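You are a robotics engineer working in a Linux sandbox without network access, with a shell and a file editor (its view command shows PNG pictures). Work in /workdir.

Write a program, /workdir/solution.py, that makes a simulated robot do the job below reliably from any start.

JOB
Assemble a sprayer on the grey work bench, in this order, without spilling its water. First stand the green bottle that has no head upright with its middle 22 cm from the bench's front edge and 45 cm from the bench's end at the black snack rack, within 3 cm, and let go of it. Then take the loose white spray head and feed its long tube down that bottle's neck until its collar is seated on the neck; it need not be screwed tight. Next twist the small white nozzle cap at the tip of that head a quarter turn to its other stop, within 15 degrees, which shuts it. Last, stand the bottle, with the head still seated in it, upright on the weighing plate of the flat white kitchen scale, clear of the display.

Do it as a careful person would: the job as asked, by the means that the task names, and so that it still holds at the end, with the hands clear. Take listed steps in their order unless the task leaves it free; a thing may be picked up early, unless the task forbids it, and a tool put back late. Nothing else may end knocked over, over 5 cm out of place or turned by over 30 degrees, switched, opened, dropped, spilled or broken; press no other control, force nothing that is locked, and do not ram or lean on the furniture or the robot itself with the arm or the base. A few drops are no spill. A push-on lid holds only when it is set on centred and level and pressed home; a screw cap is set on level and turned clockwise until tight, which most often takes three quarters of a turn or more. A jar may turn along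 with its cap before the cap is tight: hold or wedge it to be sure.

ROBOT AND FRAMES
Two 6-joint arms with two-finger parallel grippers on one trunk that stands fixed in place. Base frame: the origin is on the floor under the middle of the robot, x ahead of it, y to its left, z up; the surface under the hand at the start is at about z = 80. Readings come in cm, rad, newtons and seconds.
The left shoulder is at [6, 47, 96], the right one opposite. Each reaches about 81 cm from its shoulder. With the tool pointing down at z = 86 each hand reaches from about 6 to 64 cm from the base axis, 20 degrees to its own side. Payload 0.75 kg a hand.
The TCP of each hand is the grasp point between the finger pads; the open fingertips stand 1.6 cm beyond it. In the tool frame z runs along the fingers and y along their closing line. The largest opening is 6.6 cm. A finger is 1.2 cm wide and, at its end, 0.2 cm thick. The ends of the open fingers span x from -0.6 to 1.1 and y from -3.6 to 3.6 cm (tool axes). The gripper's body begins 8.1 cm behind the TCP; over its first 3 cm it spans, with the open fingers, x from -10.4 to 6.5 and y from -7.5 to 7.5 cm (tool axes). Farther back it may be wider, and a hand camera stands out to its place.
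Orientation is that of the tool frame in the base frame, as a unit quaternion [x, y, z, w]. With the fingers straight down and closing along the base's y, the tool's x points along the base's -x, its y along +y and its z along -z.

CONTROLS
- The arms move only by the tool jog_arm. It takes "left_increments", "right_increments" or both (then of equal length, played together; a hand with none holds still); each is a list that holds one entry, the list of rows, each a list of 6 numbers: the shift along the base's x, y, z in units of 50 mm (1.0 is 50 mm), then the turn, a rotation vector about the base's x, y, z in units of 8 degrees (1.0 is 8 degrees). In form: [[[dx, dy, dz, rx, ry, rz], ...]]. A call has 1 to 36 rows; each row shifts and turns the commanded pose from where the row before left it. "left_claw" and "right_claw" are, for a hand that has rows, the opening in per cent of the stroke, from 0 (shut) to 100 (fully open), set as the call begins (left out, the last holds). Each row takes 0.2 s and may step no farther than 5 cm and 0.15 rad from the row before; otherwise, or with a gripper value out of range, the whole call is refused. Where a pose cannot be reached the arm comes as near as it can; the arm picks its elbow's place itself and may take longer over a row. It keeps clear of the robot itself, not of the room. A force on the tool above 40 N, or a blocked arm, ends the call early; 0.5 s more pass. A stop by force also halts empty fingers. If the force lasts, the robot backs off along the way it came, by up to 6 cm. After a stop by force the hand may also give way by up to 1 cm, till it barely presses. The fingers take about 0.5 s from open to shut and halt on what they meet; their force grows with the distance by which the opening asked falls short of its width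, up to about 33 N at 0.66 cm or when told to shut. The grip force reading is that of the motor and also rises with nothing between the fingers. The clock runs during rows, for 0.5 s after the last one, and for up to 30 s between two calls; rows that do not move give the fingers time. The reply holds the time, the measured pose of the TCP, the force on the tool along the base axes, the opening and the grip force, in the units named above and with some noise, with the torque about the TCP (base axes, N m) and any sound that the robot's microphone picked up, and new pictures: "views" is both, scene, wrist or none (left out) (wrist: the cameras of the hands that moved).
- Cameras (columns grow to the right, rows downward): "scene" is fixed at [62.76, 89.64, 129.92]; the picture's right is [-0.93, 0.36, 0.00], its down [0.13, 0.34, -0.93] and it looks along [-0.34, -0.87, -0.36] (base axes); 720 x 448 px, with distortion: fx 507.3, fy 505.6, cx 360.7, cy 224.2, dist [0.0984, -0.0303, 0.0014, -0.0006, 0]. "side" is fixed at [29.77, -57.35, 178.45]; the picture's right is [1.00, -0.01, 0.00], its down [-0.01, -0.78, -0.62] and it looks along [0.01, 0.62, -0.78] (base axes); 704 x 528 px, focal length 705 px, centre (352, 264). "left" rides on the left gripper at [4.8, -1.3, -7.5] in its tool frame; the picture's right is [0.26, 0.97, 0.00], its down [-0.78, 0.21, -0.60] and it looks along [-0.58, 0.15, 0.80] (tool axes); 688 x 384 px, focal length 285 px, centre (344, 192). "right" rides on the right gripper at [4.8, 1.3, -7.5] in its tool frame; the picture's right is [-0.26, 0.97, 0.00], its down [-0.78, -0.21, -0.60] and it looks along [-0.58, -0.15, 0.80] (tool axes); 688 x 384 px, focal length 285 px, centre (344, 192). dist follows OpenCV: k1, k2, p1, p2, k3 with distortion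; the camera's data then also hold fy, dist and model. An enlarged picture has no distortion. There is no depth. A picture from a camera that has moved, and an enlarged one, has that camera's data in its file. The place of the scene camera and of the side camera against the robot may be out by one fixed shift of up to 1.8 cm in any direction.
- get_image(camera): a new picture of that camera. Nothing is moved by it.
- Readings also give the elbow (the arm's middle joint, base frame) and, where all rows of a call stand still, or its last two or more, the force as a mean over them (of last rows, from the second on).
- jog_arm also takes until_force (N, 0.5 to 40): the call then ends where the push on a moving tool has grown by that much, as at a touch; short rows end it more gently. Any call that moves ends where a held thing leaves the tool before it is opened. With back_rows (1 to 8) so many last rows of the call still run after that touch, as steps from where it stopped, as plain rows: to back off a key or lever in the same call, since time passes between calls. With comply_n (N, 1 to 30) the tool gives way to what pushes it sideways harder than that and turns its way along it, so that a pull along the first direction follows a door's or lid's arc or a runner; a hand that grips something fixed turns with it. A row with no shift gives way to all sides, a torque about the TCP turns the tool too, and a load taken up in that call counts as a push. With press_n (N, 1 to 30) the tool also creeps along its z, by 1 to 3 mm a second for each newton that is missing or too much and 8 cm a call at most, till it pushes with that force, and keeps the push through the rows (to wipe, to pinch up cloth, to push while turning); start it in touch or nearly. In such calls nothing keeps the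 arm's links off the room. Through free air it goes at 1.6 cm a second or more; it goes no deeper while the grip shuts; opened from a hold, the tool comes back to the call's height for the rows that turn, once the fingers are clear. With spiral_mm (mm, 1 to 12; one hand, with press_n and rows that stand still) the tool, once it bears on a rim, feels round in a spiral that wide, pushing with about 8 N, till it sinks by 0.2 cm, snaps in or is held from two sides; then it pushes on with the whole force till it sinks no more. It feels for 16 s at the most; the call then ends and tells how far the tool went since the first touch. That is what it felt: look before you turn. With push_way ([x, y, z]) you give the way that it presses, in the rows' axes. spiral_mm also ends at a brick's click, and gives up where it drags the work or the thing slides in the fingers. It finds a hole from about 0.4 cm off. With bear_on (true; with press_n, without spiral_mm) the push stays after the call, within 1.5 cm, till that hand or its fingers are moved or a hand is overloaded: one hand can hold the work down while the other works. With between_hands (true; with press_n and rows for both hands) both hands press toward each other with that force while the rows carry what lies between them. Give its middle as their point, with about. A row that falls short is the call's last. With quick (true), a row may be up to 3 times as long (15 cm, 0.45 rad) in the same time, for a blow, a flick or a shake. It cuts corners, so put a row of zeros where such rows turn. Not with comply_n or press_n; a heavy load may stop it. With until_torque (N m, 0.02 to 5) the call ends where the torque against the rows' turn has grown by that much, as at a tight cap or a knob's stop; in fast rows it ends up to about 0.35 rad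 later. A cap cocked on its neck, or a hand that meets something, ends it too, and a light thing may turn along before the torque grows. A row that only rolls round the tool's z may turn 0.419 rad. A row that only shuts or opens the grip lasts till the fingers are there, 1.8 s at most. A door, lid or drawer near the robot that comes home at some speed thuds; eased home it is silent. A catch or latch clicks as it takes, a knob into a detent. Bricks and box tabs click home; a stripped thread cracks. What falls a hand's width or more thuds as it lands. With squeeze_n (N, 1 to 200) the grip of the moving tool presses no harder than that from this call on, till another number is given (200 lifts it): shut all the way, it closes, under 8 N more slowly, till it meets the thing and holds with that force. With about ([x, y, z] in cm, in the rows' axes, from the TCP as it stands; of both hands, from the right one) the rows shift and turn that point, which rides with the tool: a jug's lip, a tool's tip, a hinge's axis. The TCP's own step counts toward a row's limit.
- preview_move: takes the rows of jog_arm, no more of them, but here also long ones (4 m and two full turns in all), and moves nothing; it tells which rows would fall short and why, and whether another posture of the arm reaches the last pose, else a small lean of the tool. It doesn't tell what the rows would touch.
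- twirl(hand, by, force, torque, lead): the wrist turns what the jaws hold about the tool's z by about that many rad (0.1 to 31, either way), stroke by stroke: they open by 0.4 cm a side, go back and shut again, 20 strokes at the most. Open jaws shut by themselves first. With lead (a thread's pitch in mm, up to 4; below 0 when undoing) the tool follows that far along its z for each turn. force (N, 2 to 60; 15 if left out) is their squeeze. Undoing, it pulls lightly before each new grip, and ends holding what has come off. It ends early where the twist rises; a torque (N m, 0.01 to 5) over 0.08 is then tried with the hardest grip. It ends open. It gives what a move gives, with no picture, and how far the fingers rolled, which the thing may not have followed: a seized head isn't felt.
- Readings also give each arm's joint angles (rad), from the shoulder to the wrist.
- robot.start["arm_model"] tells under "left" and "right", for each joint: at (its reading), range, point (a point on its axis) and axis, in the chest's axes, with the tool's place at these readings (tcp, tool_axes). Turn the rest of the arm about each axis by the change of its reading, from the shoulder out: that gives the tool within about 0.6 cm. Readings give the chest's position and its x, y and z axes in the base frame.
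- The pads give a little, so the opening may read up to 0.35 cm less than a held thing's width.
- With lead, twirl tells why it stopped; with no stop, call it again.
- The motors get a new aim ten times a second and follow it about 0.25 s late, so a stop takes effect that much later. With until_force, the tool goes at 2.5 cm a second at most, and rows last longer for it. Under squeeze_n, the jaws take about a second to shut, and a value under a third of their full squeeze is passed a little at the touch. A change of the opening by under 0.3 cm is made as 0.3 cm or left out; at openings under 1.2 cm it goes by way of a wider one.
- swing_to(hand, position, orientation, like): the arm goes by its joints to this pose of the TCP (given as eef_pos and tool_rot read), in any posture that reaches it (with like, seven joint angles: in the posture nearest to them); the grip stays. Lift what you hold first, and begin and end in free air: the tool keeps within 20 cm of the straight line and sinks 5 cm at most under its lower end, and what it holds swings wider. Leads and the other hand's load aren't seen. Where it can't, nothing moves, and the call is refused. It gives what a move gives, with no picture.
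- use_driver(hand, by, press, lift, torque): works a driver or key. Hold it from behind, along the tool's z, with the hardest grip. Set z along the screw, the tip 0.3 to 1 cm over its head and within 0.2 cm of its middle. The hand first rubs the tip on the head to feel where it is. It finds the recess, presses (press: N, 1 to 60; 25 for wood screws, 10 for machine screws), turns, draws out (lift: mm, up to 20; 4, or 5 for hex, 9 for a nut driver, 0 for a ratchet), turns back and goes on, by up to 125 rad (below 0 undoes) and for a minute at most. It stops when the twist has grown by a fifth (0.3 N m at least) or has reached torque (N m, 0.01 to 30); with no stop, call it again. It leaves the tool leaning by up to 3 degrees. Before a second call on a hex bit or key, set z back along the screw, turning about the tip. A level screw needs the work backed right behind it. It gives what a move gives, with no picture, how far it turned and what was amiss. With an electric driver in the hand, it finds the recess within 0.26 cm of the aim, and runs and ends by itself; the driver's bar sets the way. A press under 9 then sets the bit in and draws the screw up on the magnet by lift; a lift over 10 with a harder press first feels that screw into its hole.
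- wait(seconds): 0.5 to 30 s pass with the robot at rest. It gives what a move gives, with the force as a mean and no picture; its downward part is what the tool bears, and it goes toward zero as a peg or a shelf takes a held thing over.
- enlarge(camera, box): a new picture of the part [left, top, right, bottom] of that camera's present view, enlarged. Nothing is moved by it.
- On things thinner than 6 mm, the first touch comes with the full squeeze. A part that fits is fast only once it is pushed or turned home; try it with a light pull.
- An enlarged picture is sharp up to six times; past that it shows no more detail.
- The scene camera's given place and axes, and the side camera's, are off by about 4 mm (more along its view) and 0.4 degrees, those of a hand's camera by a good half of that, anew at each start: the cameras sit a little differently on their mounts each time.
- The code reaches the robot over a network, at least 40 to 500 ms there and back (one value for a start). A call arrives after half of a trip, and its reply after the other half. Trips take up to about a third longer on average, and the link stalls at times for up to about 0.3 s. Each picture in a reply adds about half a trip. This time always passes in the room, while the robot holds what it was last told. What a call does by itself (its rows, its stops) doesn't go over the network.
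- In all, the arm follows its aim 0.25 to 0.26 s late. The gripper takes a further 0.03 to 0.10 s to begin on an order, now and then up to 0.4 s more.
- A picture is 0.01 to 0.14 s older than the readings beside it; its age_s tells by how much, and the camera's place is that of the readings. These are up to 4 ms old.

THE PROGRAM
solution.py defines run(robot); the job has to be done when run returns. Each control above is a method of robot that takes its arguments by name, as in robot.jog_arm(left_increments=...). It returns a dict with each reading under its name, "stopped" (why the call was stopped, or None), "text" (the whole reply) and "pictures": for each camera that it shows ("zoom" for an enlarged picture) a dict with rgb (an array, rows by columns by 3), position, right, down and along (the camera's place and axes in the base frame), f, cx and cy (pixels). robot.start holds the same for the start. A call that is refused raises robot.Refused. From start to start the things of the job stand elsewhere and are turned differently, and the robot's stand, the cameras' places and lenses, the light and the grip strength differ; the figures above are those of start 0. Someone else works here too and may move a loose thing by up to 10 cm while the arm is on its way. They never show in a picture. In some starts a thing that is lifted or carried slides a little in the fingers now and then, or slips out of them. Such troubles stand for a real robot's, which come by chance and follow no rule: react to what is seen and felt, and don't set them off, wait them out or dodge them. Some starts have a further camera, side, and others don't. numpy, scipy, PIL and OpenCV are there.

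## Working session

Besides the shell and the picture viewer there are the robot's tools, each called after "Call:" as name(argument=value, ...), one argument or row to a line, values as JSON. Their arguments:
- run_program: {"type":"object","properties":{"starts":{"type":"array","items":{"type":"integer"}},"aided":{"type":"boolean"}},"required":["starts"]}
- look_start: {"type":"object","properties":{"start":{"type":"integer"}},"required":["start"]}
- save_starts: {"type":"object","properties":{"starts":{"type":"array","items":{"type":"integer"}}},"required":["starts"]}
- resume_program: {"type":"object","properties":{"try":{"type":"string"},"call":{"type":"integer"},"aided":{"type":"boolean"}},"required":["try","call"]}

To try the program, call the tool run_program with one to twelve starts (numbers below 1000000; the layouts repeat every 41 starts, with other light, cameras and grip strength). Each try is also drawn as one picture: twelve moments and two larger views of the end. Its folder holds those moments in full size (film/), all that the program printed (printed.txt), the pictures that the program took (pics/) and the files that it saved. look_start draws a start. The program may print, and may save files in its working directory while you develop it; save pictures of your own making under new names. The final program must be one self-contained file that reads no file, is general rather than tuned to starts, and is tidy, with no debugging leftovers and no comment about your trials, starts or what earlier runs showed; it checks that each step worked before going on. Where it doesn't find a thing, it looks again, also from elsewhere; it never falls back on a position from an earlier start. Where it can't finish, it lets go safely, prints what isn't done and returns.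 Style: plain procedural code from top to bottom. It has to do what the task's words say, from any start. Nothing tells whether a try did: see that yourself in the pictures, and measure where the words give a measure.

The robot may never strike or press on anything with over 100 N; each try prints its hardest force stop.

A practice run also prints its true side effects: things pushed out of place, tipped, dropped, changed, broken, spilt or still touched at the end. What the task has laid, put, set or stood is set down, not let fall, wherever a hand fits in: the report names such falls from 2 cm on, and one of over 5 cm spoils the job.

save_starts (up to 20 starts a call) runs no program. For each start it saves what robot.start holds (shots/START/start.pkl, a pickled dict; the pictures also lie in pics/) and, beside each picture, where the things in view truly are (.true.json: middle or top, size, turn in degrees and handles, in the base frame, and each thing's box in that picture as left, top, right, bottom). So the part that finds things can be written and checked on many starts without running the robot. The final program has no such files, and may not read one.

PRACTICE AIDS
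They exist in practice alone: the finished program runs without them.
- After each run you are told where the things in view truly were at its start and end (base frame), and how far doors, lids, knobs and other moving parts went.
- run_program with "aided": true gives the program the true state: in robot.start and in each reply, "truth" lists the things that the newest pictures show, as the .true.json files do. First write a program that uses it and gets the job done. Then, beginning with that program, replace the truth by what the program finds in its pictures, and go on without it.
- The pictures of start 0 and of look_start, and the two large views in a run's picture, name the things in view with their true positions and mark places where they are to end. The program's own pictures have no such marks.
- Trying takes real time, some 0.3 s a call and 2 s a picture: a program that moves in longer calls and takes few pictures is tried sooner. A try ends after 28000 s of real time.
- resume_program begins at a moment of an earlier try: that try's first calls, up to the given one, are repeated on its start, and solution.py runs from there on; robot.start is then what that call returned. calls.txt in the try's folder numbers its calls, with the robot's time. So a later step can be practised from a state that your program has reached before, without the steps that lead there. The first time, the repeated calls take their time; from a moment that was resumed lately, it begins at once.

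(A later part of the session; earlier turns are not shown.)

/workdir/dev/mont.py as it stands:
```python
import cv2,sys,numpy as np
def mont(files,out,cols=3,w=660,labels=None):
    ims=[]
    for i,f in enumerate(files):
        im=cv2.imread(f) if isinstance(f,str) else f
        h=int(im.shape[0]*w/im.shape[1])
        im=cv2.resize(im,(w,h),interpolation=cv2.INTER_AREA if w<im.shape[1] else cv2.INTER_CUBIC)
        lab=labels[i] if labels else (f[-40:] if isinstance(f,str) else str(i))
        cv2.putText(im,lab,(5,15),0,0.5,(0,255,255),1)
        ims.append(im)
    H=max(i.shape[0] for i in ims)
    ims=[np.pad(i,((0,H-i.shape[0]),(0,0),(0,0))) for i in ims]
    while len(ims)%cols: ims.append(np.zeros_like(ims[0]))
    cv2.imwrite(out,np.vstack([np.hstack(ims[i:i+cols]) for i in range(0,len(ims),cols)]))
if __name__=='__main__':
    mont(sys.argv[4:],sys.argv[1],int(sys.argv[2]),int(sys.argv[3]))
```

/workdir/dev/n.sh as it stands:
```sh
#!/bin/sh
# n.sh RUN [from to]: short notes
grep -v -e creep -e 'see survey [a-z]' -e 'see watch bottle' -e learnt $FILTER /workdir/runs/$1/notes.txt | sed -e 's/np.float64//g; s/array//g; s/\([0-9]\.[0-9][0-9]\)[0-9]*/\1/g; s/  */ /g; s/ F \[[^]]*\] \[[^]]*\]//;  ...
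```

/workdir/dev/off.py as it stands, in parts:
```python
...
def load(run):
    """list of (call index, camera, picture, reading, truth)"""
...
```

```bash
cd /workdir && ls runs | tail -14; W=230 dev/n.sh 020_start106 | cut -c1-230 | sed -n 1,200p
```

```text
017_start8
018_start4
019_start37
020_start100
020_start102
020_start103
020_start104
020_start105
020_start106
020_start107
020_start108
020_start109
020_start110
020_start111
[7 t=8] see survey: bottle 0.55/129 bottle 0.60/126 bottle 0.65/120 head 0.62/185 head 0.69/213 head 0.71/213 edge 0.73/139 edge 0.75/150 edge 0.52/61
[7 t=8] check spot w 6.61 6.61 TRUE bottle [50.8 5.1 80. ] tilt 0 spot err [-0.33 -0.49 0. ] bottle-spot [6.8 4.1 0. ]
[7 t=8] plan bottle 0.24 [ 0.94 0.29 1.06 -0.39 1.31 -2.44]
[10 t=37] see close in 4: bottle 0.60/88 [ 0.3 -0.7 0. 0. -0. 0. ] eye [-0.1 -0.1 -0.8 -0.1 0.6 -0. ]
[12 t=39] see close in 0: bottle 0.63/87 [ 0.3 -0.6 0. 0. -0. 0. ] eye [-0. 0. -0.4 0.2 0.1 -0. ]
[16 t=46] check grip w 2.51 6.61 TRUE bottle [50.7 5.1 80. ] tilt 1
[18 t=49] check over w 2.51 6.61 TRUE bottle [43.5 1.2 81. ] tilt 1
[19 t=51] check down w 2.51 6.61 TRUE bottle [43.5 1. 80.1] tilt 1 rel [-14.65 27.89 -10.99] fit-true [-7.59 -3.88 0.29] [-0.1 0.9 -1.1] 
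[22 t=55] see placed: bottle 0.63/82 [ 0.2 -0.5 0. 0. -0. 0. ] eye [-0. -0. -0.1 -0.1 0.1 0. ]
[24 t=59] check placed w 6.61 6.61 TRUE bottle [43.4 1. 80. ] tilt 0 spot err [-0.33 -0.49 0. ] bottle-spot [-0.6 0. 0. ]
[24 t=59] plan head 1.38 98.92 [ 0.83 -0.04 1.38 -0.05 1.86 2.33] [0.67 0.29 1.27 1.07 0.81 1.94] [-0.94 0. -0.34] [36, 100]
[27 t=68] see close in 4: head 0.75/178 [ 0.2 -1. 0.2 0.2 0.2 -0.4] eye [-0. 0. 0.1 0. 0.1 0. ]
[29 t=70] see close in 0: head 0.72/182 [ 0.2 -1. 0.2 0.2 0.5 -0.2] eye [ 0. -0. 0. 0. -0.1 -0. ]
[33 t=77] check grip head w 2.39 6.61 TRUE bottle [43.4 1. 80. ] tilt 0 tcp in head [ 1.51 -0.25 5.77]
[39 t=86] see watch head: head 0.60/241 [-0.1 -0.5 0.2 -2. 0. 3.6] eye [ 0.3 0.3 0.6 1.2 -0.7 -0.2]
[41 t=92] see watch head: head 0.49/168 [-0.7 -1. 0.4 -0.5 0.7 1. ] eye [ 0.6 0.2 0.1 0.6 -0.9 -1.2]
[41 t=92] see watch: bottle 0.59/123 head 0.59/242 bottle 0.61/123 head 0.47/162
[41 t=92] check watch w 2.39 6.61 TRUE bottle [43.4 1. 80. ] tilt 0 rel [ 0.26 -0.99 14.95] fit-true [-0.04 -0.04 0.08] [0.1 0.3 1.3] 
[41 t=92] feed 15.03 miss 0.14 gap [0.23 0.79]
[45 t=99] see watch head: head 0.52/130 [ 0.2 -1.1 0.6 -0.2 0.4 1.8] eye [-0.1 0.2 -0. -0. 0. 0.1]
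[47 t=104] see watch head: head 0.62/169 [-0.2 -0.5 0.2 -1.2 1.9 1.5] eye [ 0.1 -0. 0. 0. -0. -0.1]
[47 t=104] see watch: bottle 0.60/121 head 0.52/125 bottle 0.59/119 head 0.60/166
[47 t=104] check watch w 2.39 6.61 TRUE bottle [43.4 1. 80. ] tilt 0 rel [ 0.07 -0.35 9.1 ] fit-true [-0. -0.04 0.18] [0.3 0.3 1.6] 
[47 t=104] feed 9.28 miss 0.07 gap [0.12 0.49]
[50 t=110] see watch head: head 0.54/197 [ 0. -0.5 0.1 -0.8 1.3 1.1] eye [ 0. -0. 0. 0. -0. -0.]
[52 t=114] see watch head: head 0.61/130 [ 0.2 -1. 0.6 -0.5 0.3 1.1] eye [-0. 0.1 -0. -0. 0. 0.1]
[52 t=114] see watch: bottle 0.59/100 head 0.54/194 bottle 0.59/100 head 0.59/124
[52 t=114] check watch w 2.39 6.61 TRUE bottle [43.4 1. 80. ] tilt 0 rel [0.17 0.05 1.8 ] fit-true [ 0. -0.08 -0.02] [-0.5 0.2 1. ] 
[52 t=114] collar [0.17 1.78] tilt 0.74
[62 t=128] peck [0. 0. 0.] height by reading 0.79
[62 t=128] check peck w 2.39 6.61 TRUE bottle [43.4 1. 80. ] tilt 0 rel [0.05 0.16 0.79] fit-true [ 0.12 -0.18 0.99] [-1.7 0. 1. ] 
[65 t=131] see watch head: head 0.61/131 [ 0.2 -1. 0.3 -0.3 0.2 1.4] eye [-0. 0. -0. -0. 0. 0.]
[67 t=134] see watch head: head 0.54/198 [-0. -0.5 0. -0.5 1. 1.2] eye [ 0. -0. -0. -0. -0. -0.]
[67 t=134] see watch: bottle 0.58/96 head 0.61/130 bottle 0.55/95 head 0.55/202
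[67 t=134] check watch w 2.39 6.61 TRUE bottle [43.4 1. 80. ] tilt 0 rel [0.06 0.11 1.35] fit-true [-0.05 0.01 -0.07] [-0.2 -0. 0.9] 
[67 t=134] collar [0.12 1.28] tilt 0.89
[76 t=148] peck [0. 0. 0.] height by reading 0.05
[76 t=148] check peck w 2.39 6.61 TRUE bottle [43.4 1. 80. ] tilt 0 rel [0.04 0.07 0.08] fit-true [-0.02 0.05 1.19] [-1.9 -0.3 0.9] 
[78 t=149] see watch head: head 0.56/197 [-0.1 -0.6 -0.1 -1. 0.9 1.2] eye [ 0. -0. 0. -0. -0. -0.]
[80 t=153] see watch head: head 0.66/153 [ 0.2 -1.1 0.3 -1.1 0.1 0.9] eye [-0. 0. -0. -0. 0. 0.]
[80 t=153] see watch: bottle 0.54/80 head 0.57/198 bottle 0.53/81 head 0.65/149
[80 t=153] check watch w 2.39 6.61 TRUE bottle [43.4 1. 80. ] tilt 0 rel [0.04 0.07 0.08] fit-true [ 0. -0.03 -0.09] [-0.7 0.1 1. ] 
[80 t=153] collar [ 0.06 -0. ] tilt 1.69
[85 t=162] check seated w 6.57 6.61 TRUE bottle [43.4 1. 80. ] tilt 0 rel [0.02 0.05 0. ] fit-true [ 0.02 -0.01 -0. ] [ 1.6 -0.2 1. ] 
[85 t=162] plan twist 0.08 [0.33 0.03 1.98 1.79 1.14 1.69] hold 0.87 [ 0.62 0.01 1.83 1.53 0.61 -1.7 ] [ 0.31 0.92 -0.24] [-0.08 -0.23 -0.97]
[89 t=168] see close in 4: sprayer 0.57/231 [-0.1 -0.7 0. -0. 0. 0.8] eye [ 0.1 0.1 0.4 0.7 -0.4 0.1]
[93 t=174] see close in 0: sprayer 0.60/216 [-0.1 -0.6 0. -0. -0. 0.9] eye [-0. -0. 0.2 0. 0.3 -0.1]
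[95 t=177] check collar w 6.57 3.15 TRUE bottle [43.2 1.2 80.1] tilt 1 rel [-0.17 0.01 -0.04] fit-true [0.21 0.03 0.04] [2. 1.1 1. ] 
[98 t=180] see close in 4: sprayer 0.61/204 [ 0.4 0.2 -0. 0.4 1.2 0.4] eye [-0.2 0. -0.2 0.5 0.7 -0. ]
[101 t=184] see close in 0: sprayer 0.52/130 [ 0.3 0.2 -0. 0.4 1.2 0.1] eye [-0.1 0. 0.1 0.6 -0.1 -0. ]
[107 t=195] check nozzle gripped w 1.29 3.15 TRUE bottle [43.2 1.1 80.1] tilt 1 nozzle 90.00
[108 t=200] stopped left stopped in row 19 (left hand): the held thing left the tool; the commanded pose is now the measured one
[111 t=203] rib 18.62 11.57 452.99 0.43
[111 t=203] check nozzle left w 3.00 3.15 TRUE bottle [43.5 0.9 80.1] tilt 0 nozzle 18.80
[125 t=225] see survey: bottle 0.49/117 bottle 0.49/134 head 0.41/218 head 0.56/152 edge 0.70/123 edge 0.76/149 edge 0.61/91
[125 t=225] plan twist 0.35 [0.32 0.08 1.91 1.75 1.2 1.28] hold 0.99 [ 0.62 -0. 1.85 1.54 0.61 -1.71] [ 0.31 0.92 -0.24] [-0.08 -0.23 -0.97]
[129 t=250] see close in 4: sprayer 0.58/227 [-0.1 -0.7 -0. 0. 0. 0.8] eye [ 0. 0. 0.1 0. -0.1 0. ]
[132 t=254] see close in 0: sprayer 0.62/207 [-0.1 -0.7 -0. 0. 0. 0.8] eye [-0. -0. 0.1 -0.1 0.1 -0. ]
[134 t=257] check collar w 6.61 3.19 TRUE bottle [43.4 0.9 80.1] tilt 1 rel [-0.08 0.09 -0.04] fit-true [-0.11 0.09 0.49] [ 1.4 1.7 -1.2] 
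[137 t=260] see close in 4: sprayer 0.67/244 [ 0.5 0.2 -0.1 0.4 1.2 0.5] eye [-0.5 -0. -0.6 1.3 2.5 0.2]
[141 t=266] see close in 0: sprayer 0.60/221 [ 0.5 0.2 -0.1 0.4 1.1 0.9] eye [-0. -0. -0.1 -0. 0.3 0. ]
[144 t=273] check nozzle gripped w 1.25 3.19 TRUE bottle [43.4 0.9 80.1] tilt 1 nozzle 18.70
[145 t=275] stopped left stopped in row 7 (left hand): the held thing left the tool; the commanded pose is now the measured one
[148 t=278] rib 25.39 1.95 16.83 0.38
[148 t=278] check nozzle left w 3.00 3.19 TRUE bottle [43.6 0.8 80. ] tilt 1 nozzle 14.90
[160 t=299] see survey: bottle 0.49/119 bottle 0.54/128 head 0.48/206 head 0.54/161 edge 0.63/140 edge 0.74/133 edge 0.58/150
[160 t=299] plan twist 0.33 [0.32 0.1 1.9 1.74 1.21 1.29] hold 1.00 [ 0.62 -0. 1.85 1.54 0.61 -1.71] [ 0.31 0.92 -0.24] [-0.08 -0.23 -0.97]
[164 t=322] see close in 4: sprayer 0.59/216 [-0.1 -0.7 -0. -0. 0. 1.2] eye [ 0. 0. -0. -0. -0.1 0. ]
[167 t=326] see close in 0: sprayer 0.61/209 [-0.1 -0.7 -0. 0. -0. 1.2] eye [ 0. -0. 0. 0. 0.3 -0.1]
[169 t=330] check collar w 6.61 3.19 TRUE bottle [43.5 0.7 80. ] tilt 1 rel [-0.05 0.07 0.06] fit-true [-0.13 0.08 0.36] [ 1.9 1.4 -0.7] 
[172 t=333] see close in 4: sprayer 0.65/239 [ 0.6 0.1 -0.1 0.5 0.6 0.8] eye [-0.4 -0. -0.7 1.4 2.2 0.3]
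[175 t=337] see close in 0: sprayer 0.61/222 [ 0.6 0.1 -0.1 0.5 0.6 1.1] eye [-0. 0. -0.1 0.2 0.4 0. ]
[178 t=344] check nozzle gripped w 1.37 3.19 TRUE bottle [43.6 0.7 80. ] tilt 1 nozzle 14.80
[179 t=347] stopped left stopped in row 12 (left hand): the held thing left the tool; the commanded pose is now the measured one
[182 t=350] rib -5.05 5.68 9.05 0.40
[182 t=350] check nozzle left w 3.00 3.19 TRUE bottle [43.9 0.5 80. ] tilt 1 nozzle 1.10
[194 t=370] see survey: scale 0.68/192 scale 0.72/206
[196 t=376] see survey: scale 0.74/202 bottle 0.42/68 bottle 0.45/111 bottle 0.55/131 head 0.51/147 head 0.55/72 head 0.58/140
[196 t=376] plan carry 0.25 [ 0.46 0.26 1.5 1.39 1.1 -1.66] [-0.02 0.97 -0.24] [ 0. -0.24 -0.97] [-0.02 0.97 -0.24]
[199 t=403] see close in 4: sprayer 0.59/158 [-0. -0.6 0. 0. -0. 1.4] eye [-0. 0. 0.1 -0. 0.4 -0. ]
[202 t=407] see close in 0: sprayer 0.58/157 [ 0.1 -0.6 0. 0. -0. 1.7] eye [-0. -0. 0.1 -0.1 -0.1 0. ]
[206 t=413] check collar w 6.61 3.19 TRUE bottle [43.7 0.4 80.1] tilt 1 rel [-0.11 0.02 -0.1 ] fit-true [-0.05 -0.11 0.42] [-0.3 1.4 1.5] 
[208 t=417] check lifted w 6.61 3.19 TRUE bottle [43.7 0.4 83.8] tilt 2 rel [-0.15 0.07 -0.04] fit-true [-0.01 -0.16 0.36] [0.2 2. 1.4] 
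[209 t=417] see in grip: sprayer 0.60/90 [ 0.2 -0.5 -0.1 1.2 0.2 1. ] eye [ 0. -0. -0. -0. 0. 0.]
[209 t=417] grip [0. 0.05 0.08 0.06] [0.12 0.26 0.07] [-0. 0.2 0.2 1.1 -1.6 -0.7]
[210 t=421] check down w 6.61 3.19 TRUE bottle [43.7 0.6 80. ] tilt 0 rel [-0.02 0.11 0. ] fit-true [-0.15 -0.2 0.32] [-0.2 0.3 1.5] 
[216 t=430] see plate: sprayer 0.64/285 scale 0.74/196
[216 t=430] way [ -4.18 -22.73 -0. ]
[216 t=430] check final w 6.61 6.57 TRUE bottle [43.7 0.6 80. ] tilt 0 rel [-0.02 0.01 0. ] fit-true [-0.15 -0.1 0.32] [-0.2 0.3 1.5] nozzle 1.10 bottle-pan [ 4. 22.6 0. ]
[219 t=438] see survey: scale 0.70/201 [ 1. 1.2 0. -0. 0. 4. ] eye [ 0.7 1. -0.4 2.5 -1.9 -0. ]
[221 t=442] see survey: scale 0.50/187 bottle 0.47/115 bottle 0.54/129 head 0.50/143 head 0.56/108
[221 t=442] plan carry 0.25 [ 0.46 0.25 1.51 1.39 1.11 -1.67] [-0.02 0.97 -0.24] [ 0.01 -0.24 -0.97] [-0.02 0.97 -0.24]
[224 t=464] see close in 4: sprayer 0.62/160 [ 0.4 -0.8 -0. 0. -0. 1.3] eye [-0.2 -0. -0. -0.5 1.4 -0.3]
[228 t=469] see close in 0: sprayer 0.58/154 [ 0.4 -0.8 -0. 0. -0. 1.5] eye [-0. -0. 0.1 -0.1 -0.1 0. ]
[230 t=473] check collar w 6.61 3.19 TRUE bottle [43.4 0.6 80.1] tilt 1 rel [-0.11 -0.03 -0.04] fit-true [0.02 0.11 0.29] [0.2 1.9 2.2] 
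[231 t=474] check lifted w 6.61 3.19 TRUE bottle [43.9 0. 80. ] tilt 0 rel [-0.35 0.77 3.96] fit-true [ 0.27 -0.7 -3.71] [0.2 2.5 2.2] 
[232 t=474] see in grip: sprayer 0.48/75 [ 0.6 -0.8 -0.1 1.9 0.5 -0.1] eye [ 0.1 -0.1 -0. -0. -0. 0.1]
[232 t=474] grip [0. 0.04 0.03 0.11] [-0.27 0.29 0.04] [-0.1 0.3 0.2 1.7 -1.4 -0.4]
[233 t=478] check down w 6.61 3.19 TRUE bottle [43.9 0.1 80. ] tilt 0 rel [-0.25 0.71 0.72] fit-true [ 0.16 -0.64 -0.48] [2. 1.5 2.2] 
[239 t=487] see plate: sprayer 0.35/277 scale 0.62/187
[239 t=487] way [ -7.94 -22. -0. ]
[239 t=487] check final w 6.61 6.57 TRUE bottle [43.8 0. 80. ] tilt 0 rel [-0.11 0.62 0.5 ] fit-true [ 0.03 -0.54 -0.25] [23.9 6.9 -3.4] nozzle 1.10 bottle-pan [ 4.1 22. 0. ]
[244 t=496] see survey: scale 0.70/203 scale 0.71/187
[246 t=502] see survey: scale 0.51/187 bottle 0.50/115 bottle 0.61/129 head 0.50/92 head 0.56/228
[246 t=502] plan carry 0.26 [ 0.43 0.42 1.25 1.34 1.33 -1.62] [-0.2 0.95 -0.24] [ 0.05 -0.24 -0.97] [-0.2 0.95 -0.24]
[249 t=527] see close in 4: sprayer 0.37/154 [ 0.3 0.2 -0.5 24. 6.5 -1.3] eye [-0.3 0.2 -0.1 -0.7 4.7 -0.7]
[252 t=531] see close in 0: sprayer 0.35/156 [ 0.4 0.2 -0.5 23.9 6.8 0.5] eye [-0.1 0.1 0.1 0.3 1.9 -0.2]
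[254 t=535] check collar w 6.61 3.00 TRUE bottle [43.8 0. 80. ] tilt 0 rel [-0.28 0.61 0.53] fit-true [-0.2 -0.23 0.43] [-0.8 0.4 2. ] 
[256 t=538] check lifted w 6.61 3.00 TRUE bottle [44. -0.6 80. ] tilt 0 rel [-0.52 1.33 4.33] fit-true [ 0.03 -0.94 -3.37] [-0.9 1.1 1.7] 
[257 t=538] see in grip: sprayer 0.17/124 [ 1.1 1.4 -2. 27.8 8.3 0.6] eye [ 0.3 -0.6 0.3 -0.1 -0.1 -0.4]
[258 t=541] check down w 6.61 3.00 TRUE bottle [43.9 -0.3 80.1] tilt 1 rel [-0.2 0.86 0.44] fit-true [-0.29 -0.48 0.52] [-1.7 1.2 1.6] 
[264 t=550] see plate: scale 0.63/187 [ -3.8 -0.6 0. -0. -0. 179.4] eye [ 0. -0. 0.1 -0.3 -0. 0. ]
[266 t=555] see plate: sprayer 0.36/211 scale 0.63/191
[266 t=555] way [ -7.83 -21.41 -0. ]
[266 t=555] check final w 6.61 6.57 TRUE bottle [43.9 -0.6 80. ] tilt 0 rel [-0.2 0.57 0.59] fit-true [-0.29 -0.19 0.37] [-0.1 -0.7 2.6] nozzle 1.10 bottle-pan [ 4.2 21.4 0. ]
[271 t=565] see survey: scale 0.65/172 scale 0.72/207
[273 t=572] see survey: scale 0.50/185 bottle 0.46/79 bottle 0.46/110 bottle 0.59/128 head 0.47/65 head 0.54/228 head 0.57/189
[273 t=572] plan carry 0.25 [ 0.41 0.41 1.27 1.34 1.33 -1.63] [-0.18 0.95 -0.24] [ 0.04 -0.24 -0.97] [-0.18 0.95 -0.24]
[276 t=598] see close in 4: sprayer 0.37/146 [ 0.5 0.5 -0.6 25. 5.4 -2.1] eye [-0.2 0.1 -0.2 -0.4 2.5 -0.4]
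[279 t=602] see close in 0: sprayer 0.40/151 [ 0.8 -0.5 -0.6 24.7 6.5 3.4] eye [-0.1 0.1 0.7 0.7 0.9 0. ]
[284 t=610] check collar w 6.61 2.62 TRUE bottle [43.9 -0.5 80. ] tilt 0 rel [-0.16 0.65 0.58] fit-true [-0.14 -0.06 0.31] [-0. 1.2 -1.2] 
```

```bash
cd /workdir && cat dev/t17.py; cat dev/replay.py; python3 - <<'E'
import pickle,numpy as np
L=pickle.load(open('runs/020_start106/log.pkl','rb'))
for i in (206,208,231):
    print(i,L[i][0])
    for x in L[i][2]['truth']:
        if 'green' in x['name'] or 'head' in x['name'] or 'collar' in x['name']: print('   ',x)
E
```

```text
import sys
exec(open('/workdir/dev/replay.py').read())
run,a,b=sys.argv[1],int(sys.argv[2]),int(sys.argv[3]); hand=sys.argv[4] if len(sys.argv)>4 else 'right'
open_run(run)
for i in range(a,b+1):
    goto(i); n,k,r=P['L'][i]
    if hand+'_eef_pos' not in r: print(i,n,k.get('camera')); continue
    rows=np.array(k.get(hand+'_increments',[[[0]*6]])[0])
    print(i,n,'rows',len(rows),(rows.sum(0)*[5,5,5,8,8,8]).round(1),k.get(hand+'_claw',''),'pos',r[hand+'_eef_pos'],'F',r[hand+'_contact_force'],'T',r[hand+'_wrist_torque'],'w',r[hand+'_gripper_width'],'gf',r[hand+'_grip_force'],'|',TRUE['bottle'][:3,3],TRUE['tilt'],r['stopped'] or '')
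"""exec this: loads the current source and lets its functions run on a recorded try."""
import sys,glob,json,os,tempfile
for f in sorted(glob.glob('/workdir/src/*.py'))+['/workdir/dev/dbg.py']: exec(open(f).read())
sys.path.insert(0,'/workdir/dev')
from mont import mont
os.makedirs('/tmp/rep',exist_ok=True); os.chdir('/tmp/rep')
P={}
def open_run(run):
    P['L']=pickle.load(open(f'/workdir/runs/{run}/log.pkl','rb')); P['i']=0
    class R: start=P['L'][0][2]
    things.clear(); TRUE.clear(); NOTES.clear(); set_up_arms(R); set_up_cameras(R)
    if 'truth' in R.start: TRUE.update(truth_of(R.start['truth']),fresh=set())
def goto(i):
    """take the readings up to call i"""
    while P['i']<i:
        P['i']+=1; n,k,r=P['L'][P['i']]
        if 'left_eef_pos' in r:
            for h in HANDS: take_readings(h,r)
        if 'truth' in r:
            t=truth_of(r['truth']); TRUE.update(t); TRUE['fresh']=set(t)
    LOG[:]=[0]*(P['i']+1)
def call(name,**kw):
    if name not in ('get_image','enlarge'): return {'stopped':None}
    i=next(i for i in range(P['i']+1,len(P['L'])) if P['L'][i][0] in ('get_image','enlarge') and P['L'][i][1]['camera']==kw['camera'])
    goto(i); r=P['L'][i][2]; p=next(iter(r['pictures'].values())); return dict(r,pictures={'zoom':p,kw['camera']:p})
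def glide(*a,**k): return None
def swing(*a,**k): return True
def show(*skip):
    for n in NOTES:
        if not any(s in n for s in skip): print(n[:230])
    NOTES.clear()
def pics(hand): return [i for i,(n,k,r) in enumerate(P['L']) if n in ('get_image','enlarge') and k['camera']==hand]
206 jog_arm
    {'name': 'green spray bottle', 'centre': [43.7, 0.4, 87.2], 'size': [8.3, 8.3, 14.2], 'yaw': 91.0, 'tilt': 1, 'foot_top_z': [80.0, 94.3]}
    {'name': 'hooded spray head', 'centre': [43.6, 1.2, 90.8], 'size': [8.9, 3.4, 19.1], 'yaw': -86.0, 'tilt': 1, 'foot_top_z': [81.2, 100.3]}
    {'name': "green bottle's nozzle", 'centre': [43.0, 6.4, 98.7], 'handles': [[43.0, 6.5, 98.7]], 'moves': 'turns', 'axis': [-0.07, 1.0, 0.0], 'pivot': [43.1, 5.9, 98.7], 'now': 1.1, 'shut_open': [0.0, 90.0]}
208 jog_arm
    {'name': 'green spray bottle', 'centre': [43.7, 0.4, 90.9], 'size': [8.3, 8.3, 14.2], 'yaw': 92.0, 'tilt': 2, 'foot_top_z': [83.6, 98.1]}
    {'name': 'hooded spray head', 'centre': [43.6, 1.2, 94.5], 'size': [8.9, 3.4, 19.1], 'yaw': -86.0, 'tilt': 2, 'foot_top_z': [84.8, 104.1]}
    {'name': "green bottle's nozzle", 'centre': [43.0, 6.5, 102.4], 'handles': [[43.0, 6.7, 102.4]], 'moves': 'turns', 'axis': [-0.07, 1.0, -0.01], 'pivot': [43.0, 6.0, 102.4], 'now': 1.1, 'shut_open': [0.0, 90.0]}
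231 jog_arm
    {'name': 'green spray bottle', 'centre': [43.9, 0.0, 87.1], 'size': [8.3, 8.3, 14.2], 'yaw': 78.0, 'tilt': 0, 'foot_top_z': [80.0, 94.2]}
    {'name': 'hooded spray head', 'centre': [43.6, 1.5, 94.7], 'size': [8.9, 3.4, 19.1], 'yaw': -86.0, 'tilt': 2, 'foot_top_z': [85.1, 104.3]}
    {'name': "green bottle's nozzle", 'centre': [43.0, 6.8, 102.6], 'handles': [[43.0, 6.9, 102.6]], 'moves': 'turns', 'axis': [-0.07, 1.0, -0.01], 'pivot': [43.0, 6.3, 102.6], 'now': 1.1, 'shut_open': [0.0, 90.0]}
```

```bash
cd /workdir && python3 dev/t17.py 020_start106 200 234 right | cut -c1-220; ls runs/020_start106 | head -80; cat runs/020_start106/*.txt | tail -5 | cut -c1-300
```

```text
200 jog_arm rows 3 [0. 0. 0. 0. 0. 0.] 80.30303030303031 pos [43.9, -8.97, 96.78] F [4.2, 1.0, 4.5] T [-0.22, -0.07, -0.04] w 5.28 gf 0.0 | [43.8  0.4 80. ] 0 
201 jog_arm rows 4 [ 0.1  5.  -1.1 -0.  -1.2 -0.3]  pos [43.68, -4.15, 95.18] F [-13.9, -10.7, 3.6] T [0.06, -0.09, 0.31] w 5.28 gf 0.1 | [43.8  0.4 80. ] 0 
202 get_image right
203 jog_arm rows 3 [ 0.   3.8 -0.9  0.1  0.8  0.3]  pos [43.63, -0.38, 94.29] F [-14.1, -10.8, 4.2] T [0.08, -0.05, 0.37] w 5.28 gf 0.1 | [43.8  0.4 80. ] 0 
204 jog_arm rows 4 [ 0.1  0.1  1.   0.4 -1.5  0.3]  pos [43.95, -0.13, 94.83] F [-13.8, -10.8, 1.3] T [0.28, 0.05, 0.19] w 5.28 gf 0.0 | [43.8  0.4 80. ] 0 
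205 jog_arm rows 4 [-0.3 -0.2 -0.7 -0.8  0.9  0.1]  pos [43.86, -0.17, 94.76] F [2.8, 0.3, 3.9] T [0.24, 0.08, 0.22] w 5.28 gf 0.0 | [43.8  0.4 80. ] 0 
206 jog_arm rows 6 [0. 0. 0. 0. 0. 0.] 0.0 pos [43.88, -0.17, 94.77] F [2.6, 2.3, 5.2] T [-0.3, -0.04, -0.23] w 3.19 gf 33.0 | [43.7  0.4 80.1] 1 
207 jog_arm rows 5 [ 0.3  0.2  5.2  0.6 -1.6  0.2]  pos [43.91, -0.06, 96.43] F [-0.4, -1.3, -10.7] T [0.21, 0.09, 0.18] w 3.19 gf 33.1 | [43.6  0.4 81.8] 1 
208 jog_arm rows 9 [-0.5 -0.3  1.4  0.3 -1.2  0.2]  pos [43.8, -0.13, 98.35] F [15.9, 11.5, -9.6] T [-0.23, -0.11, -0.27] w 3.19 gf 32.9 | [43.7  0.4 83.8] 2 
209 get_image right
210 jog_arm rows 13 [ 0.3  0.3 -7.9 -2.8  3.9  0.3]  pos [44.01, 0.05, 94.71] F [-9.6, -7.8, 13.3] T [-0.34, 0.02, -0.2] w 3.19 gf 33.0 | [43.7  0.6 80. ] 0 
211 jog_arm rows 3 [0. 0. 0. 0. 0. 0.] 84.84848484848484 pos [43.83, -0.03, 93.23] F [-4.1, -5.0, 3.9] T [0.23, 0.12, 0.14] w 5.59 gf 0.0 | [43.7  0.6 80. ] 0 
212 jog_arm rows 9 [ 0.3 -7.   2.5  1.5 -3.   0.2]  pos [44.32, -6.97, 94.02] F [16.7, 10.1, -8.2] T [-0.13, -0.04, -0.38] w 5.59 gf 0.0 | [43.7  0.6 80. ] 0 
213 jog_arm rows 9 [-1.  -1.5 19.9 -1.1 -0.2  1. ]  pos [44.17, -7.97, 113.79] F [-2.1, -1.2, -9.2] T [0.12, -0.06, -0.34] w 5.59 gf 0.1 | [43.7  0.6 80. ] 0 
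214 jog_arm rows 3 [0. 0. 0. 0. 0. 0.] 100.0 pos [44.12, -7.99, 113.91] F [13.8, 5.7, -0.5] T [-0.14, 0.03, 0.25] w 6.57 gf 0.0 | [43.7  0.6 80. ] 0 
215 swing_to rows 1 [0 0 0 0 0 0]  pos [44.1, -7.98, 113.92] F [13.9, 5.7, 0.3] T [-0.15, 0.05, 0.3] w 6.57 gf 0.1 | [43.7  0.6 80. ] 0 
216 get_image left
217 swing_to rows 1 [0 0 0 0 0 0]  pos [44.08, -7.95, 113.92] F [13.2, 5.5, -1.9] T [-0.12, 0.04, 0.29] w 6.57 gf 0.0 | [43.7  0.6 80. ] 0 
218 swing_to rows 1 [0 0 0 0 0 0]  pos [23.46, -19.72, 115.41] F [1.9, 0.7, -8.9] T [0.36, -0.1, 0.08] w 6.57 gf 0.0 | [43.7  0.6 80. ] 0 
219 get_image right
220 swing_to rows 1 [0 0 0 0 0 0]  pos [19.7, -36.75, 111.01] F [6.6, 6.5, 10.4] T [-0.29, 0.19, -0.05] w 6.57 gf 0.0 | [43.7  0.6 80. ] 0 
221 get_image right
222 swing_to rows 1 [0 0 0 0 0 0]  pos [42.71, -8.71, 112.4] F [-16.0, -8.9, -3.8] T [-0.15, 0.02, 0.3] w 6.57 gf 0.0 | [43.7  0.6 80. ] 0 
223 jog_arm rows 7 [  0.2  -0.1 -16.8   0.9   0.2  -0.7]  pos [43.26, -8.74, 96.32] F [3.3, 0.9, 6.1] T [-0.34, -0.06, -0.18] w 6.57 gf 0.1 | [43.7  0.6 80. ] 0 
224 get_image right
225 jog_arm rows 3 [0. 0. 0. 0. 0. 0.] 80.30303030303031 pos [43.26, -8.75, 96.19] F [0.4, 1.0, 4.4] T [-0.26, -0.07, -0.22] w 5.28 gf 0.0 | [43.7  0.6 80. ] 0 
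226 jog_arm rows 4 [ 0.5  4.8 -0.9  0.4 -2.  -0.8]  pos [43.37, -4.31, 94.85] F [-13.3, -9.3, 4.2] T [0.09, 0.03, 0.33] w 5.28 gf 0.0 | [43.7  0.6 80. ] 0 
227 jog_arm rows 5 [ 0.3  0.1  1.9  1.2 -1.9  0.1]  pos [43.68, -4.04, 95.34] F [-7.6, -5.5, -3.4] T [-0.03, 0.01, 0.08] w 5.28 gf 0.0 | [43.7  0.6 80. ] 0 
228 get_image right
229 jog_arm rows 3 [-0.1  4.1 -2.3 -0.7  2.   0.1]  pos [43.63, -0.08, 94.4] F [-14.0, -11.4, 3.7] T [-0.05, -0.06, 0.16] w 5.28 gf 0.1 | [43.7  0.6 80. ] 0 
230 jog_arm rows 6 [0. 0. 0. 0. 0. 0.] 0.0 pos [43.65, -0.06, 94.42] F [-7.6, -7.4, 4.3] T [0.06, 0.09, 0.28] w 3.19 gf 32.9 | [43.4  0.6 80.1] 1 
231 jog_arm rows 5 [-0.2 -0.2  6.4  0.9 -2.2  0.2]  pos [43.79, 0.03, 98.22] F [-1.2, -1.6, -10.1] T [0.25, 0.06, 0.22] w 3.19 gf 32.4 | [43.9  0.  80. ] 0 
232 get_image right
233 jog_arm rows 14 [-0.   0.1 -8.1 -3.3  3.9  0.3]  pos [43.98, 0.16, 95.07] F [-7.5, -7.4, 15.0] T [-0.33, -0.14, -0.19] w 3.19 gf 33.2 | [43.9  0.1 80. ] 0 
234 jog_arm rows 3 [0. 0. 0. 0. 0. 0.] 84.84848484848484 pos [43.85, 0.11, 93.13] F [1.4, -0.4, 3.7] T [0.28, 0.18, 0.19] w 5.59 gf 0.1 | [43.9  0.  80. ] 0 
calls.txt
film
film.png
log.pkl
notes.txt
o007_survey_0.jpg
o007_survey_1.jpg
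o007_survey_2.jpg
o010_close_in_4_0.jpg
o012_close_in_0_0.jpg
o022_placed_0.jpg
o027_close_in_4_0.jpg
o029_close_in_0_0.jpg
o041_watch_0.jpg
o041_watch_1.jpg
o047_watch_0.jpg
o047_watch_1.jpg
o052_watch_0.jpg
o052_watch_1.jpg
o067_watch_0.jpg
o067_watch_1.jpg
o080_watch_0.jpg
o080_watch_1.jpg
o089_close_in_4_0.jpg
o093_close_in_0_0.jpg
o098_close_in_4_0.jpg
o101_close_in_0_0.jpg
o125_survey_0.jpg
o125_survey_1.jpg
o125_survey_2.jpg
o129_close_in_4_0.jpg
o132_close_in_0_0.jpg
o137_close_in_4_0.jpg
o141_close_in_0_0.jpg
o160_survey_0.jpg
o160_survey_1.jpg
o164_close_in_4_0.jpg
o167_close_in_0_0.jpg
o172_close_in_4_0.jpg
o175_close_in_0_0.jpg
o194_survey_0.jpg
o194_survey_1.jpg
o196_survey_0.jpg
o196_survey_1.jpg
o196_survey_2.jpg
o199_close_in_4_0.jpg
o202_close_in_0_0.jpg
o209_in_grip_0.jpg
o216_plate_0.jpg
o219_survey_0.jpg
o221_survey_0.jpg
o221_survey_1.jpg
o224_close_in_4_0.jpg
o228_close_in_0_0.jpg
o232_in_grip_0.jpg
o239_plate_0.jpg
o244_survey_0.jpg
o244_survey_1.jpg
o246_survey_0.jpg
o246_survey_1.jpg
o249_close_in_4_0.jpg
o252_close_in_0_0.jpg
o257_in_grip_0.jpg
o264_plate_0.jpg
o266_plate_0.jpg
o271_survey_0.jpg
o271_survey_1.jpg
o273_survey_0.jpg
o273_survey_1.jpg
o273_survey_2.jpg
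o276_close_in_4_0.jpg
o279_close_in_0_0.jpg
pics
printed.txt
solution.py
[281 t=606 r=1335] creep [-0.04 -0.14 -0.28]
[282 t=607 r=1338] creep [-0.14  0.14  0.06]
[283 t=608 r=1341] creep [-0.03  0.11  0.17]
[284 t=610 r=1345] check collar w 6.61 2.62 F [ 9. -5.  8.] [-0. -1.  1.] TRUE bottle [43.9 -0.5 80. ] tilt 0 rel [-0.16  0.65  0.58] fit-true [-0.14 -0.06  0.31] [-0.   1.2 -1.2] 
Not done: stand the sprayer on the scale
```

```bash
cd /workdir && cat > dev/t30.py <<'E'
import sys,pickle,numpy as np
sys.path.insert(0,'/workdir')
for run in sys.argv[1:]:
    L=pickle.load(open(f'/workdir/runs/{run}/log.pkl','rb'))
    last=None; b=h=None
    print(run)
    for i,(n,k,r) in enumerate(L):
        T={x['name']:x for x in r.get('truth',[])}
        if 'green spray bottle' in T and 'hooded spray head' in T:
            b,h=T['green spray bottle'],T['hooded spray head']
            dz=h['centre'][2]-b['centre'][2]
            if 1<dz<9:
                s=(round(b['yaw']),round(h['yaw']),round((h['yaw']-b['yaw']+180)%360-180),round(dz,1),round(b['centre'][2]-87.1,1))
                if last is None or abs(s[2]-last[2])>=2 or abs(s[3]-last[3])>=.3 or abs(s[4]-last[4])>=.5: print('  ',i,n,'bottle yaw %d head yaw %d rel %d dz %.1f lift %.1f'%s, r.get('sounds',''), [x for x in r if 'sound' in x or 'hear' in x]); last=s
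E
python3 dev/t30.py 020_start106 020_start100 020_start103 | cut -c1-150
```

```text
020_start106
   48 jog_arm bottle yaw 94 head yaw -83 rel -177 dz 5.5 lift 0.0  []
   53 jog_arm bottle yaw 94 head yaw -83 rel -177 dz 5.0 lift 0.0  []
   56 jog_arm bottle yaw 94 head yaw -83 rel -177 dz 5.4 lift 0.0  []
   57 jog_arm bottle yaw 94 head yaw -83 rel -177 dz 5.0 lift 0.0  []
   61 jog_arm bottle yaw 94 head yaw -83 rel -177 dz 4.4 lift 0.0  []
   63 jog_arm bottle yaw 94 head yaw -83 rel -177 dz 5.0 lift 0.0  []
   75 jog_arm bottle yaw 94 head yaw -83 rel -177 dz 3.7 lift 0.0  []
   207 jog_arm bottle yaw 91 head yaw -86 rel -177 dz 3.6 lift 1.8  []
   208 jog_arm bottle yaw 92 head yaw -86 rel -178 dz 3.6 lift 3.8  []
   210 jog_arm bottle yaw 92 head yaw -86 rel -178 dz 3.6 lift 0.0  []
   231 jog_arm bottle yaw 78 head yaw -86 rel -164 dz 7.6 lift 0.0  []
   233 jog_arm bottle yaw 78 head yaw -86 rel -164 dz 4.3 lift 0.0  []
   234 jog_arm bottle yaw 78 head yaw -80 rel -158 dz 4.1 lift 0.0  []
   255 jog_arm bottle yaw 78 head yaw -81 rel -159 dz 7.4 lift 0.0  []
   256 jog_arm bottle yaw 78 head yaw -81 rel -159 dz 7.9 lift 0.0  []
   258 jog_arm bottle yaw 77 head yaw -81 rel -158 dz 4.1 lift 0.1  []
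   260 jog_arm bottle yaw 75 head yaw -81 rel -156 dz 4.1 lift 0.0  []
020_start100
   50 jog_arm bottle yaw 36 head yaw -26 rel -62 dz 5.2 lift 0.0  []
   56 jog_arm bottle yaw 36 head yaw -26 rel -62 dz 3.6 lift 0.1  []
   113 jog_arm bottle yaw 35 head yaw -27 rel -62 dz 3.6 lift 2.5  []
   114 jog_arm bottle yaw 35 head yaw -26 rel -61 dz 3.6 lift 3.6  []
   116 jog_arm bottle yaw 35 head yaw -26 rel -61 dz 3.6 lift 0.0  []
   136 jog_arm bottle yaw 35 head yaw -26 rel -61 dz 3.6 lift 2.6  []
   137 jog_arm bottle yaw 35 head yaw -26 rel -61 dz 3.6 lift 3.6  []
   139 jog_arm bottle yaw 35 head yaw -26 rel -61 dz 3.6 lift 0.0  []
   163 jog_arm bottle yaw 34 head yaw -27 rel -61 dz 3.5 lift 1.1  []
   164 jog_arm bottle yaw 34 head yaw -27 rel -61 dz 3.5 lift 2.2  []
   166 jog_arm bottle yaw 35 head yaw -26 rel -61 dz 3.6 lift 0.0  []
   188 jog_arm bottle yaw 35 head yaw -27 rel -62 dz 3.6 lift 2.7  []
   189 jog_arm bottle yaw 35 head yaw -26 rel -61 dz 3.6 lift 3.2  []
   193 jog_arm bottle yaw 36 head yaw -26 rel -62 dz 3.6 lift 3.7  []
   195 jog_arm bottle yaw 36 head yaw -26 rel -62 dz 3.6 lift 0.0  []
020_start103
   52 jog_arm bottle yaw -134 head yaw -24 rel 110 dz 5.4 lift 0.0  []
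   57 jog_arm bottle yaw -134 head yaw -24 rel 110 dz 5.1 lift 0.0  []
   58 jog_arm bottle yaw -134 head yaw -24 rel 110 dz 3.6 lift 0.1  []
   115 jog_arm bottle yaw -134 head yaw -24 rel 110 dz 3.7 lift 2.0  []
   116 jog_arm bottle yaw -134 head yaw -24 rel 110 dz 3.6 lift 3.8  []
   122 jog_arm bottle yaw -134 head yaw -24 rel 110 dz 3.6 lift 1.8  []
```

```bash
cd /workdir && ls -t dev | head -50; grep -l "resume\|arm_model" dev/*.py; for r in 018_start4 019_start37; do tail -30 runs/$r/solution.py | grep -n -A30 "_run = run" | tail -20; done; head -3 runs/020_start106/calls.txt; sed -n 183,192p runs/020_start106/calls.txt | cut -c1-200
```

```text
t30.py
t27.py
t12.py
t26.py
t25.py
t24.py
t23.py
t22.py
t21.py
nozzles.pkl
t20.py
t19.py
solution_017.py
t18.py
t17.py
n.sh
t16.py
replay.py
t15.py
dbg.py
t14.py
t13.py
t11.py
t10.py
t9.py
state.txt
x1.py
state.py
t8.py
build.sh
off.py
t7.py
t6.py
t5.py
t4.py
t3.py
t2.py
t1.py
c3.py
c2.py
fake.py
e7.py
c1.py
e6.py
common.py
e5.py
e4.py
e3.py
a3.py
a2.py
dev/c1.py
dev/solution_017.py
dev/xlib.py
1 1.8 s swing_to
2 3.4 s swing_to
3 3.5 s get_image
183 351.6 s jog_arm
184 354.0 s jog_arm
185 355.4 s jog_arm
186 356.8 s jog_arm
187 358.9 s jog_arm
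188 361.3 s jog_arm
189 362.6 s jog_arm
190 365.4 s swing_to
191 367.9 s swing_to
192 367.9 s get_image
```

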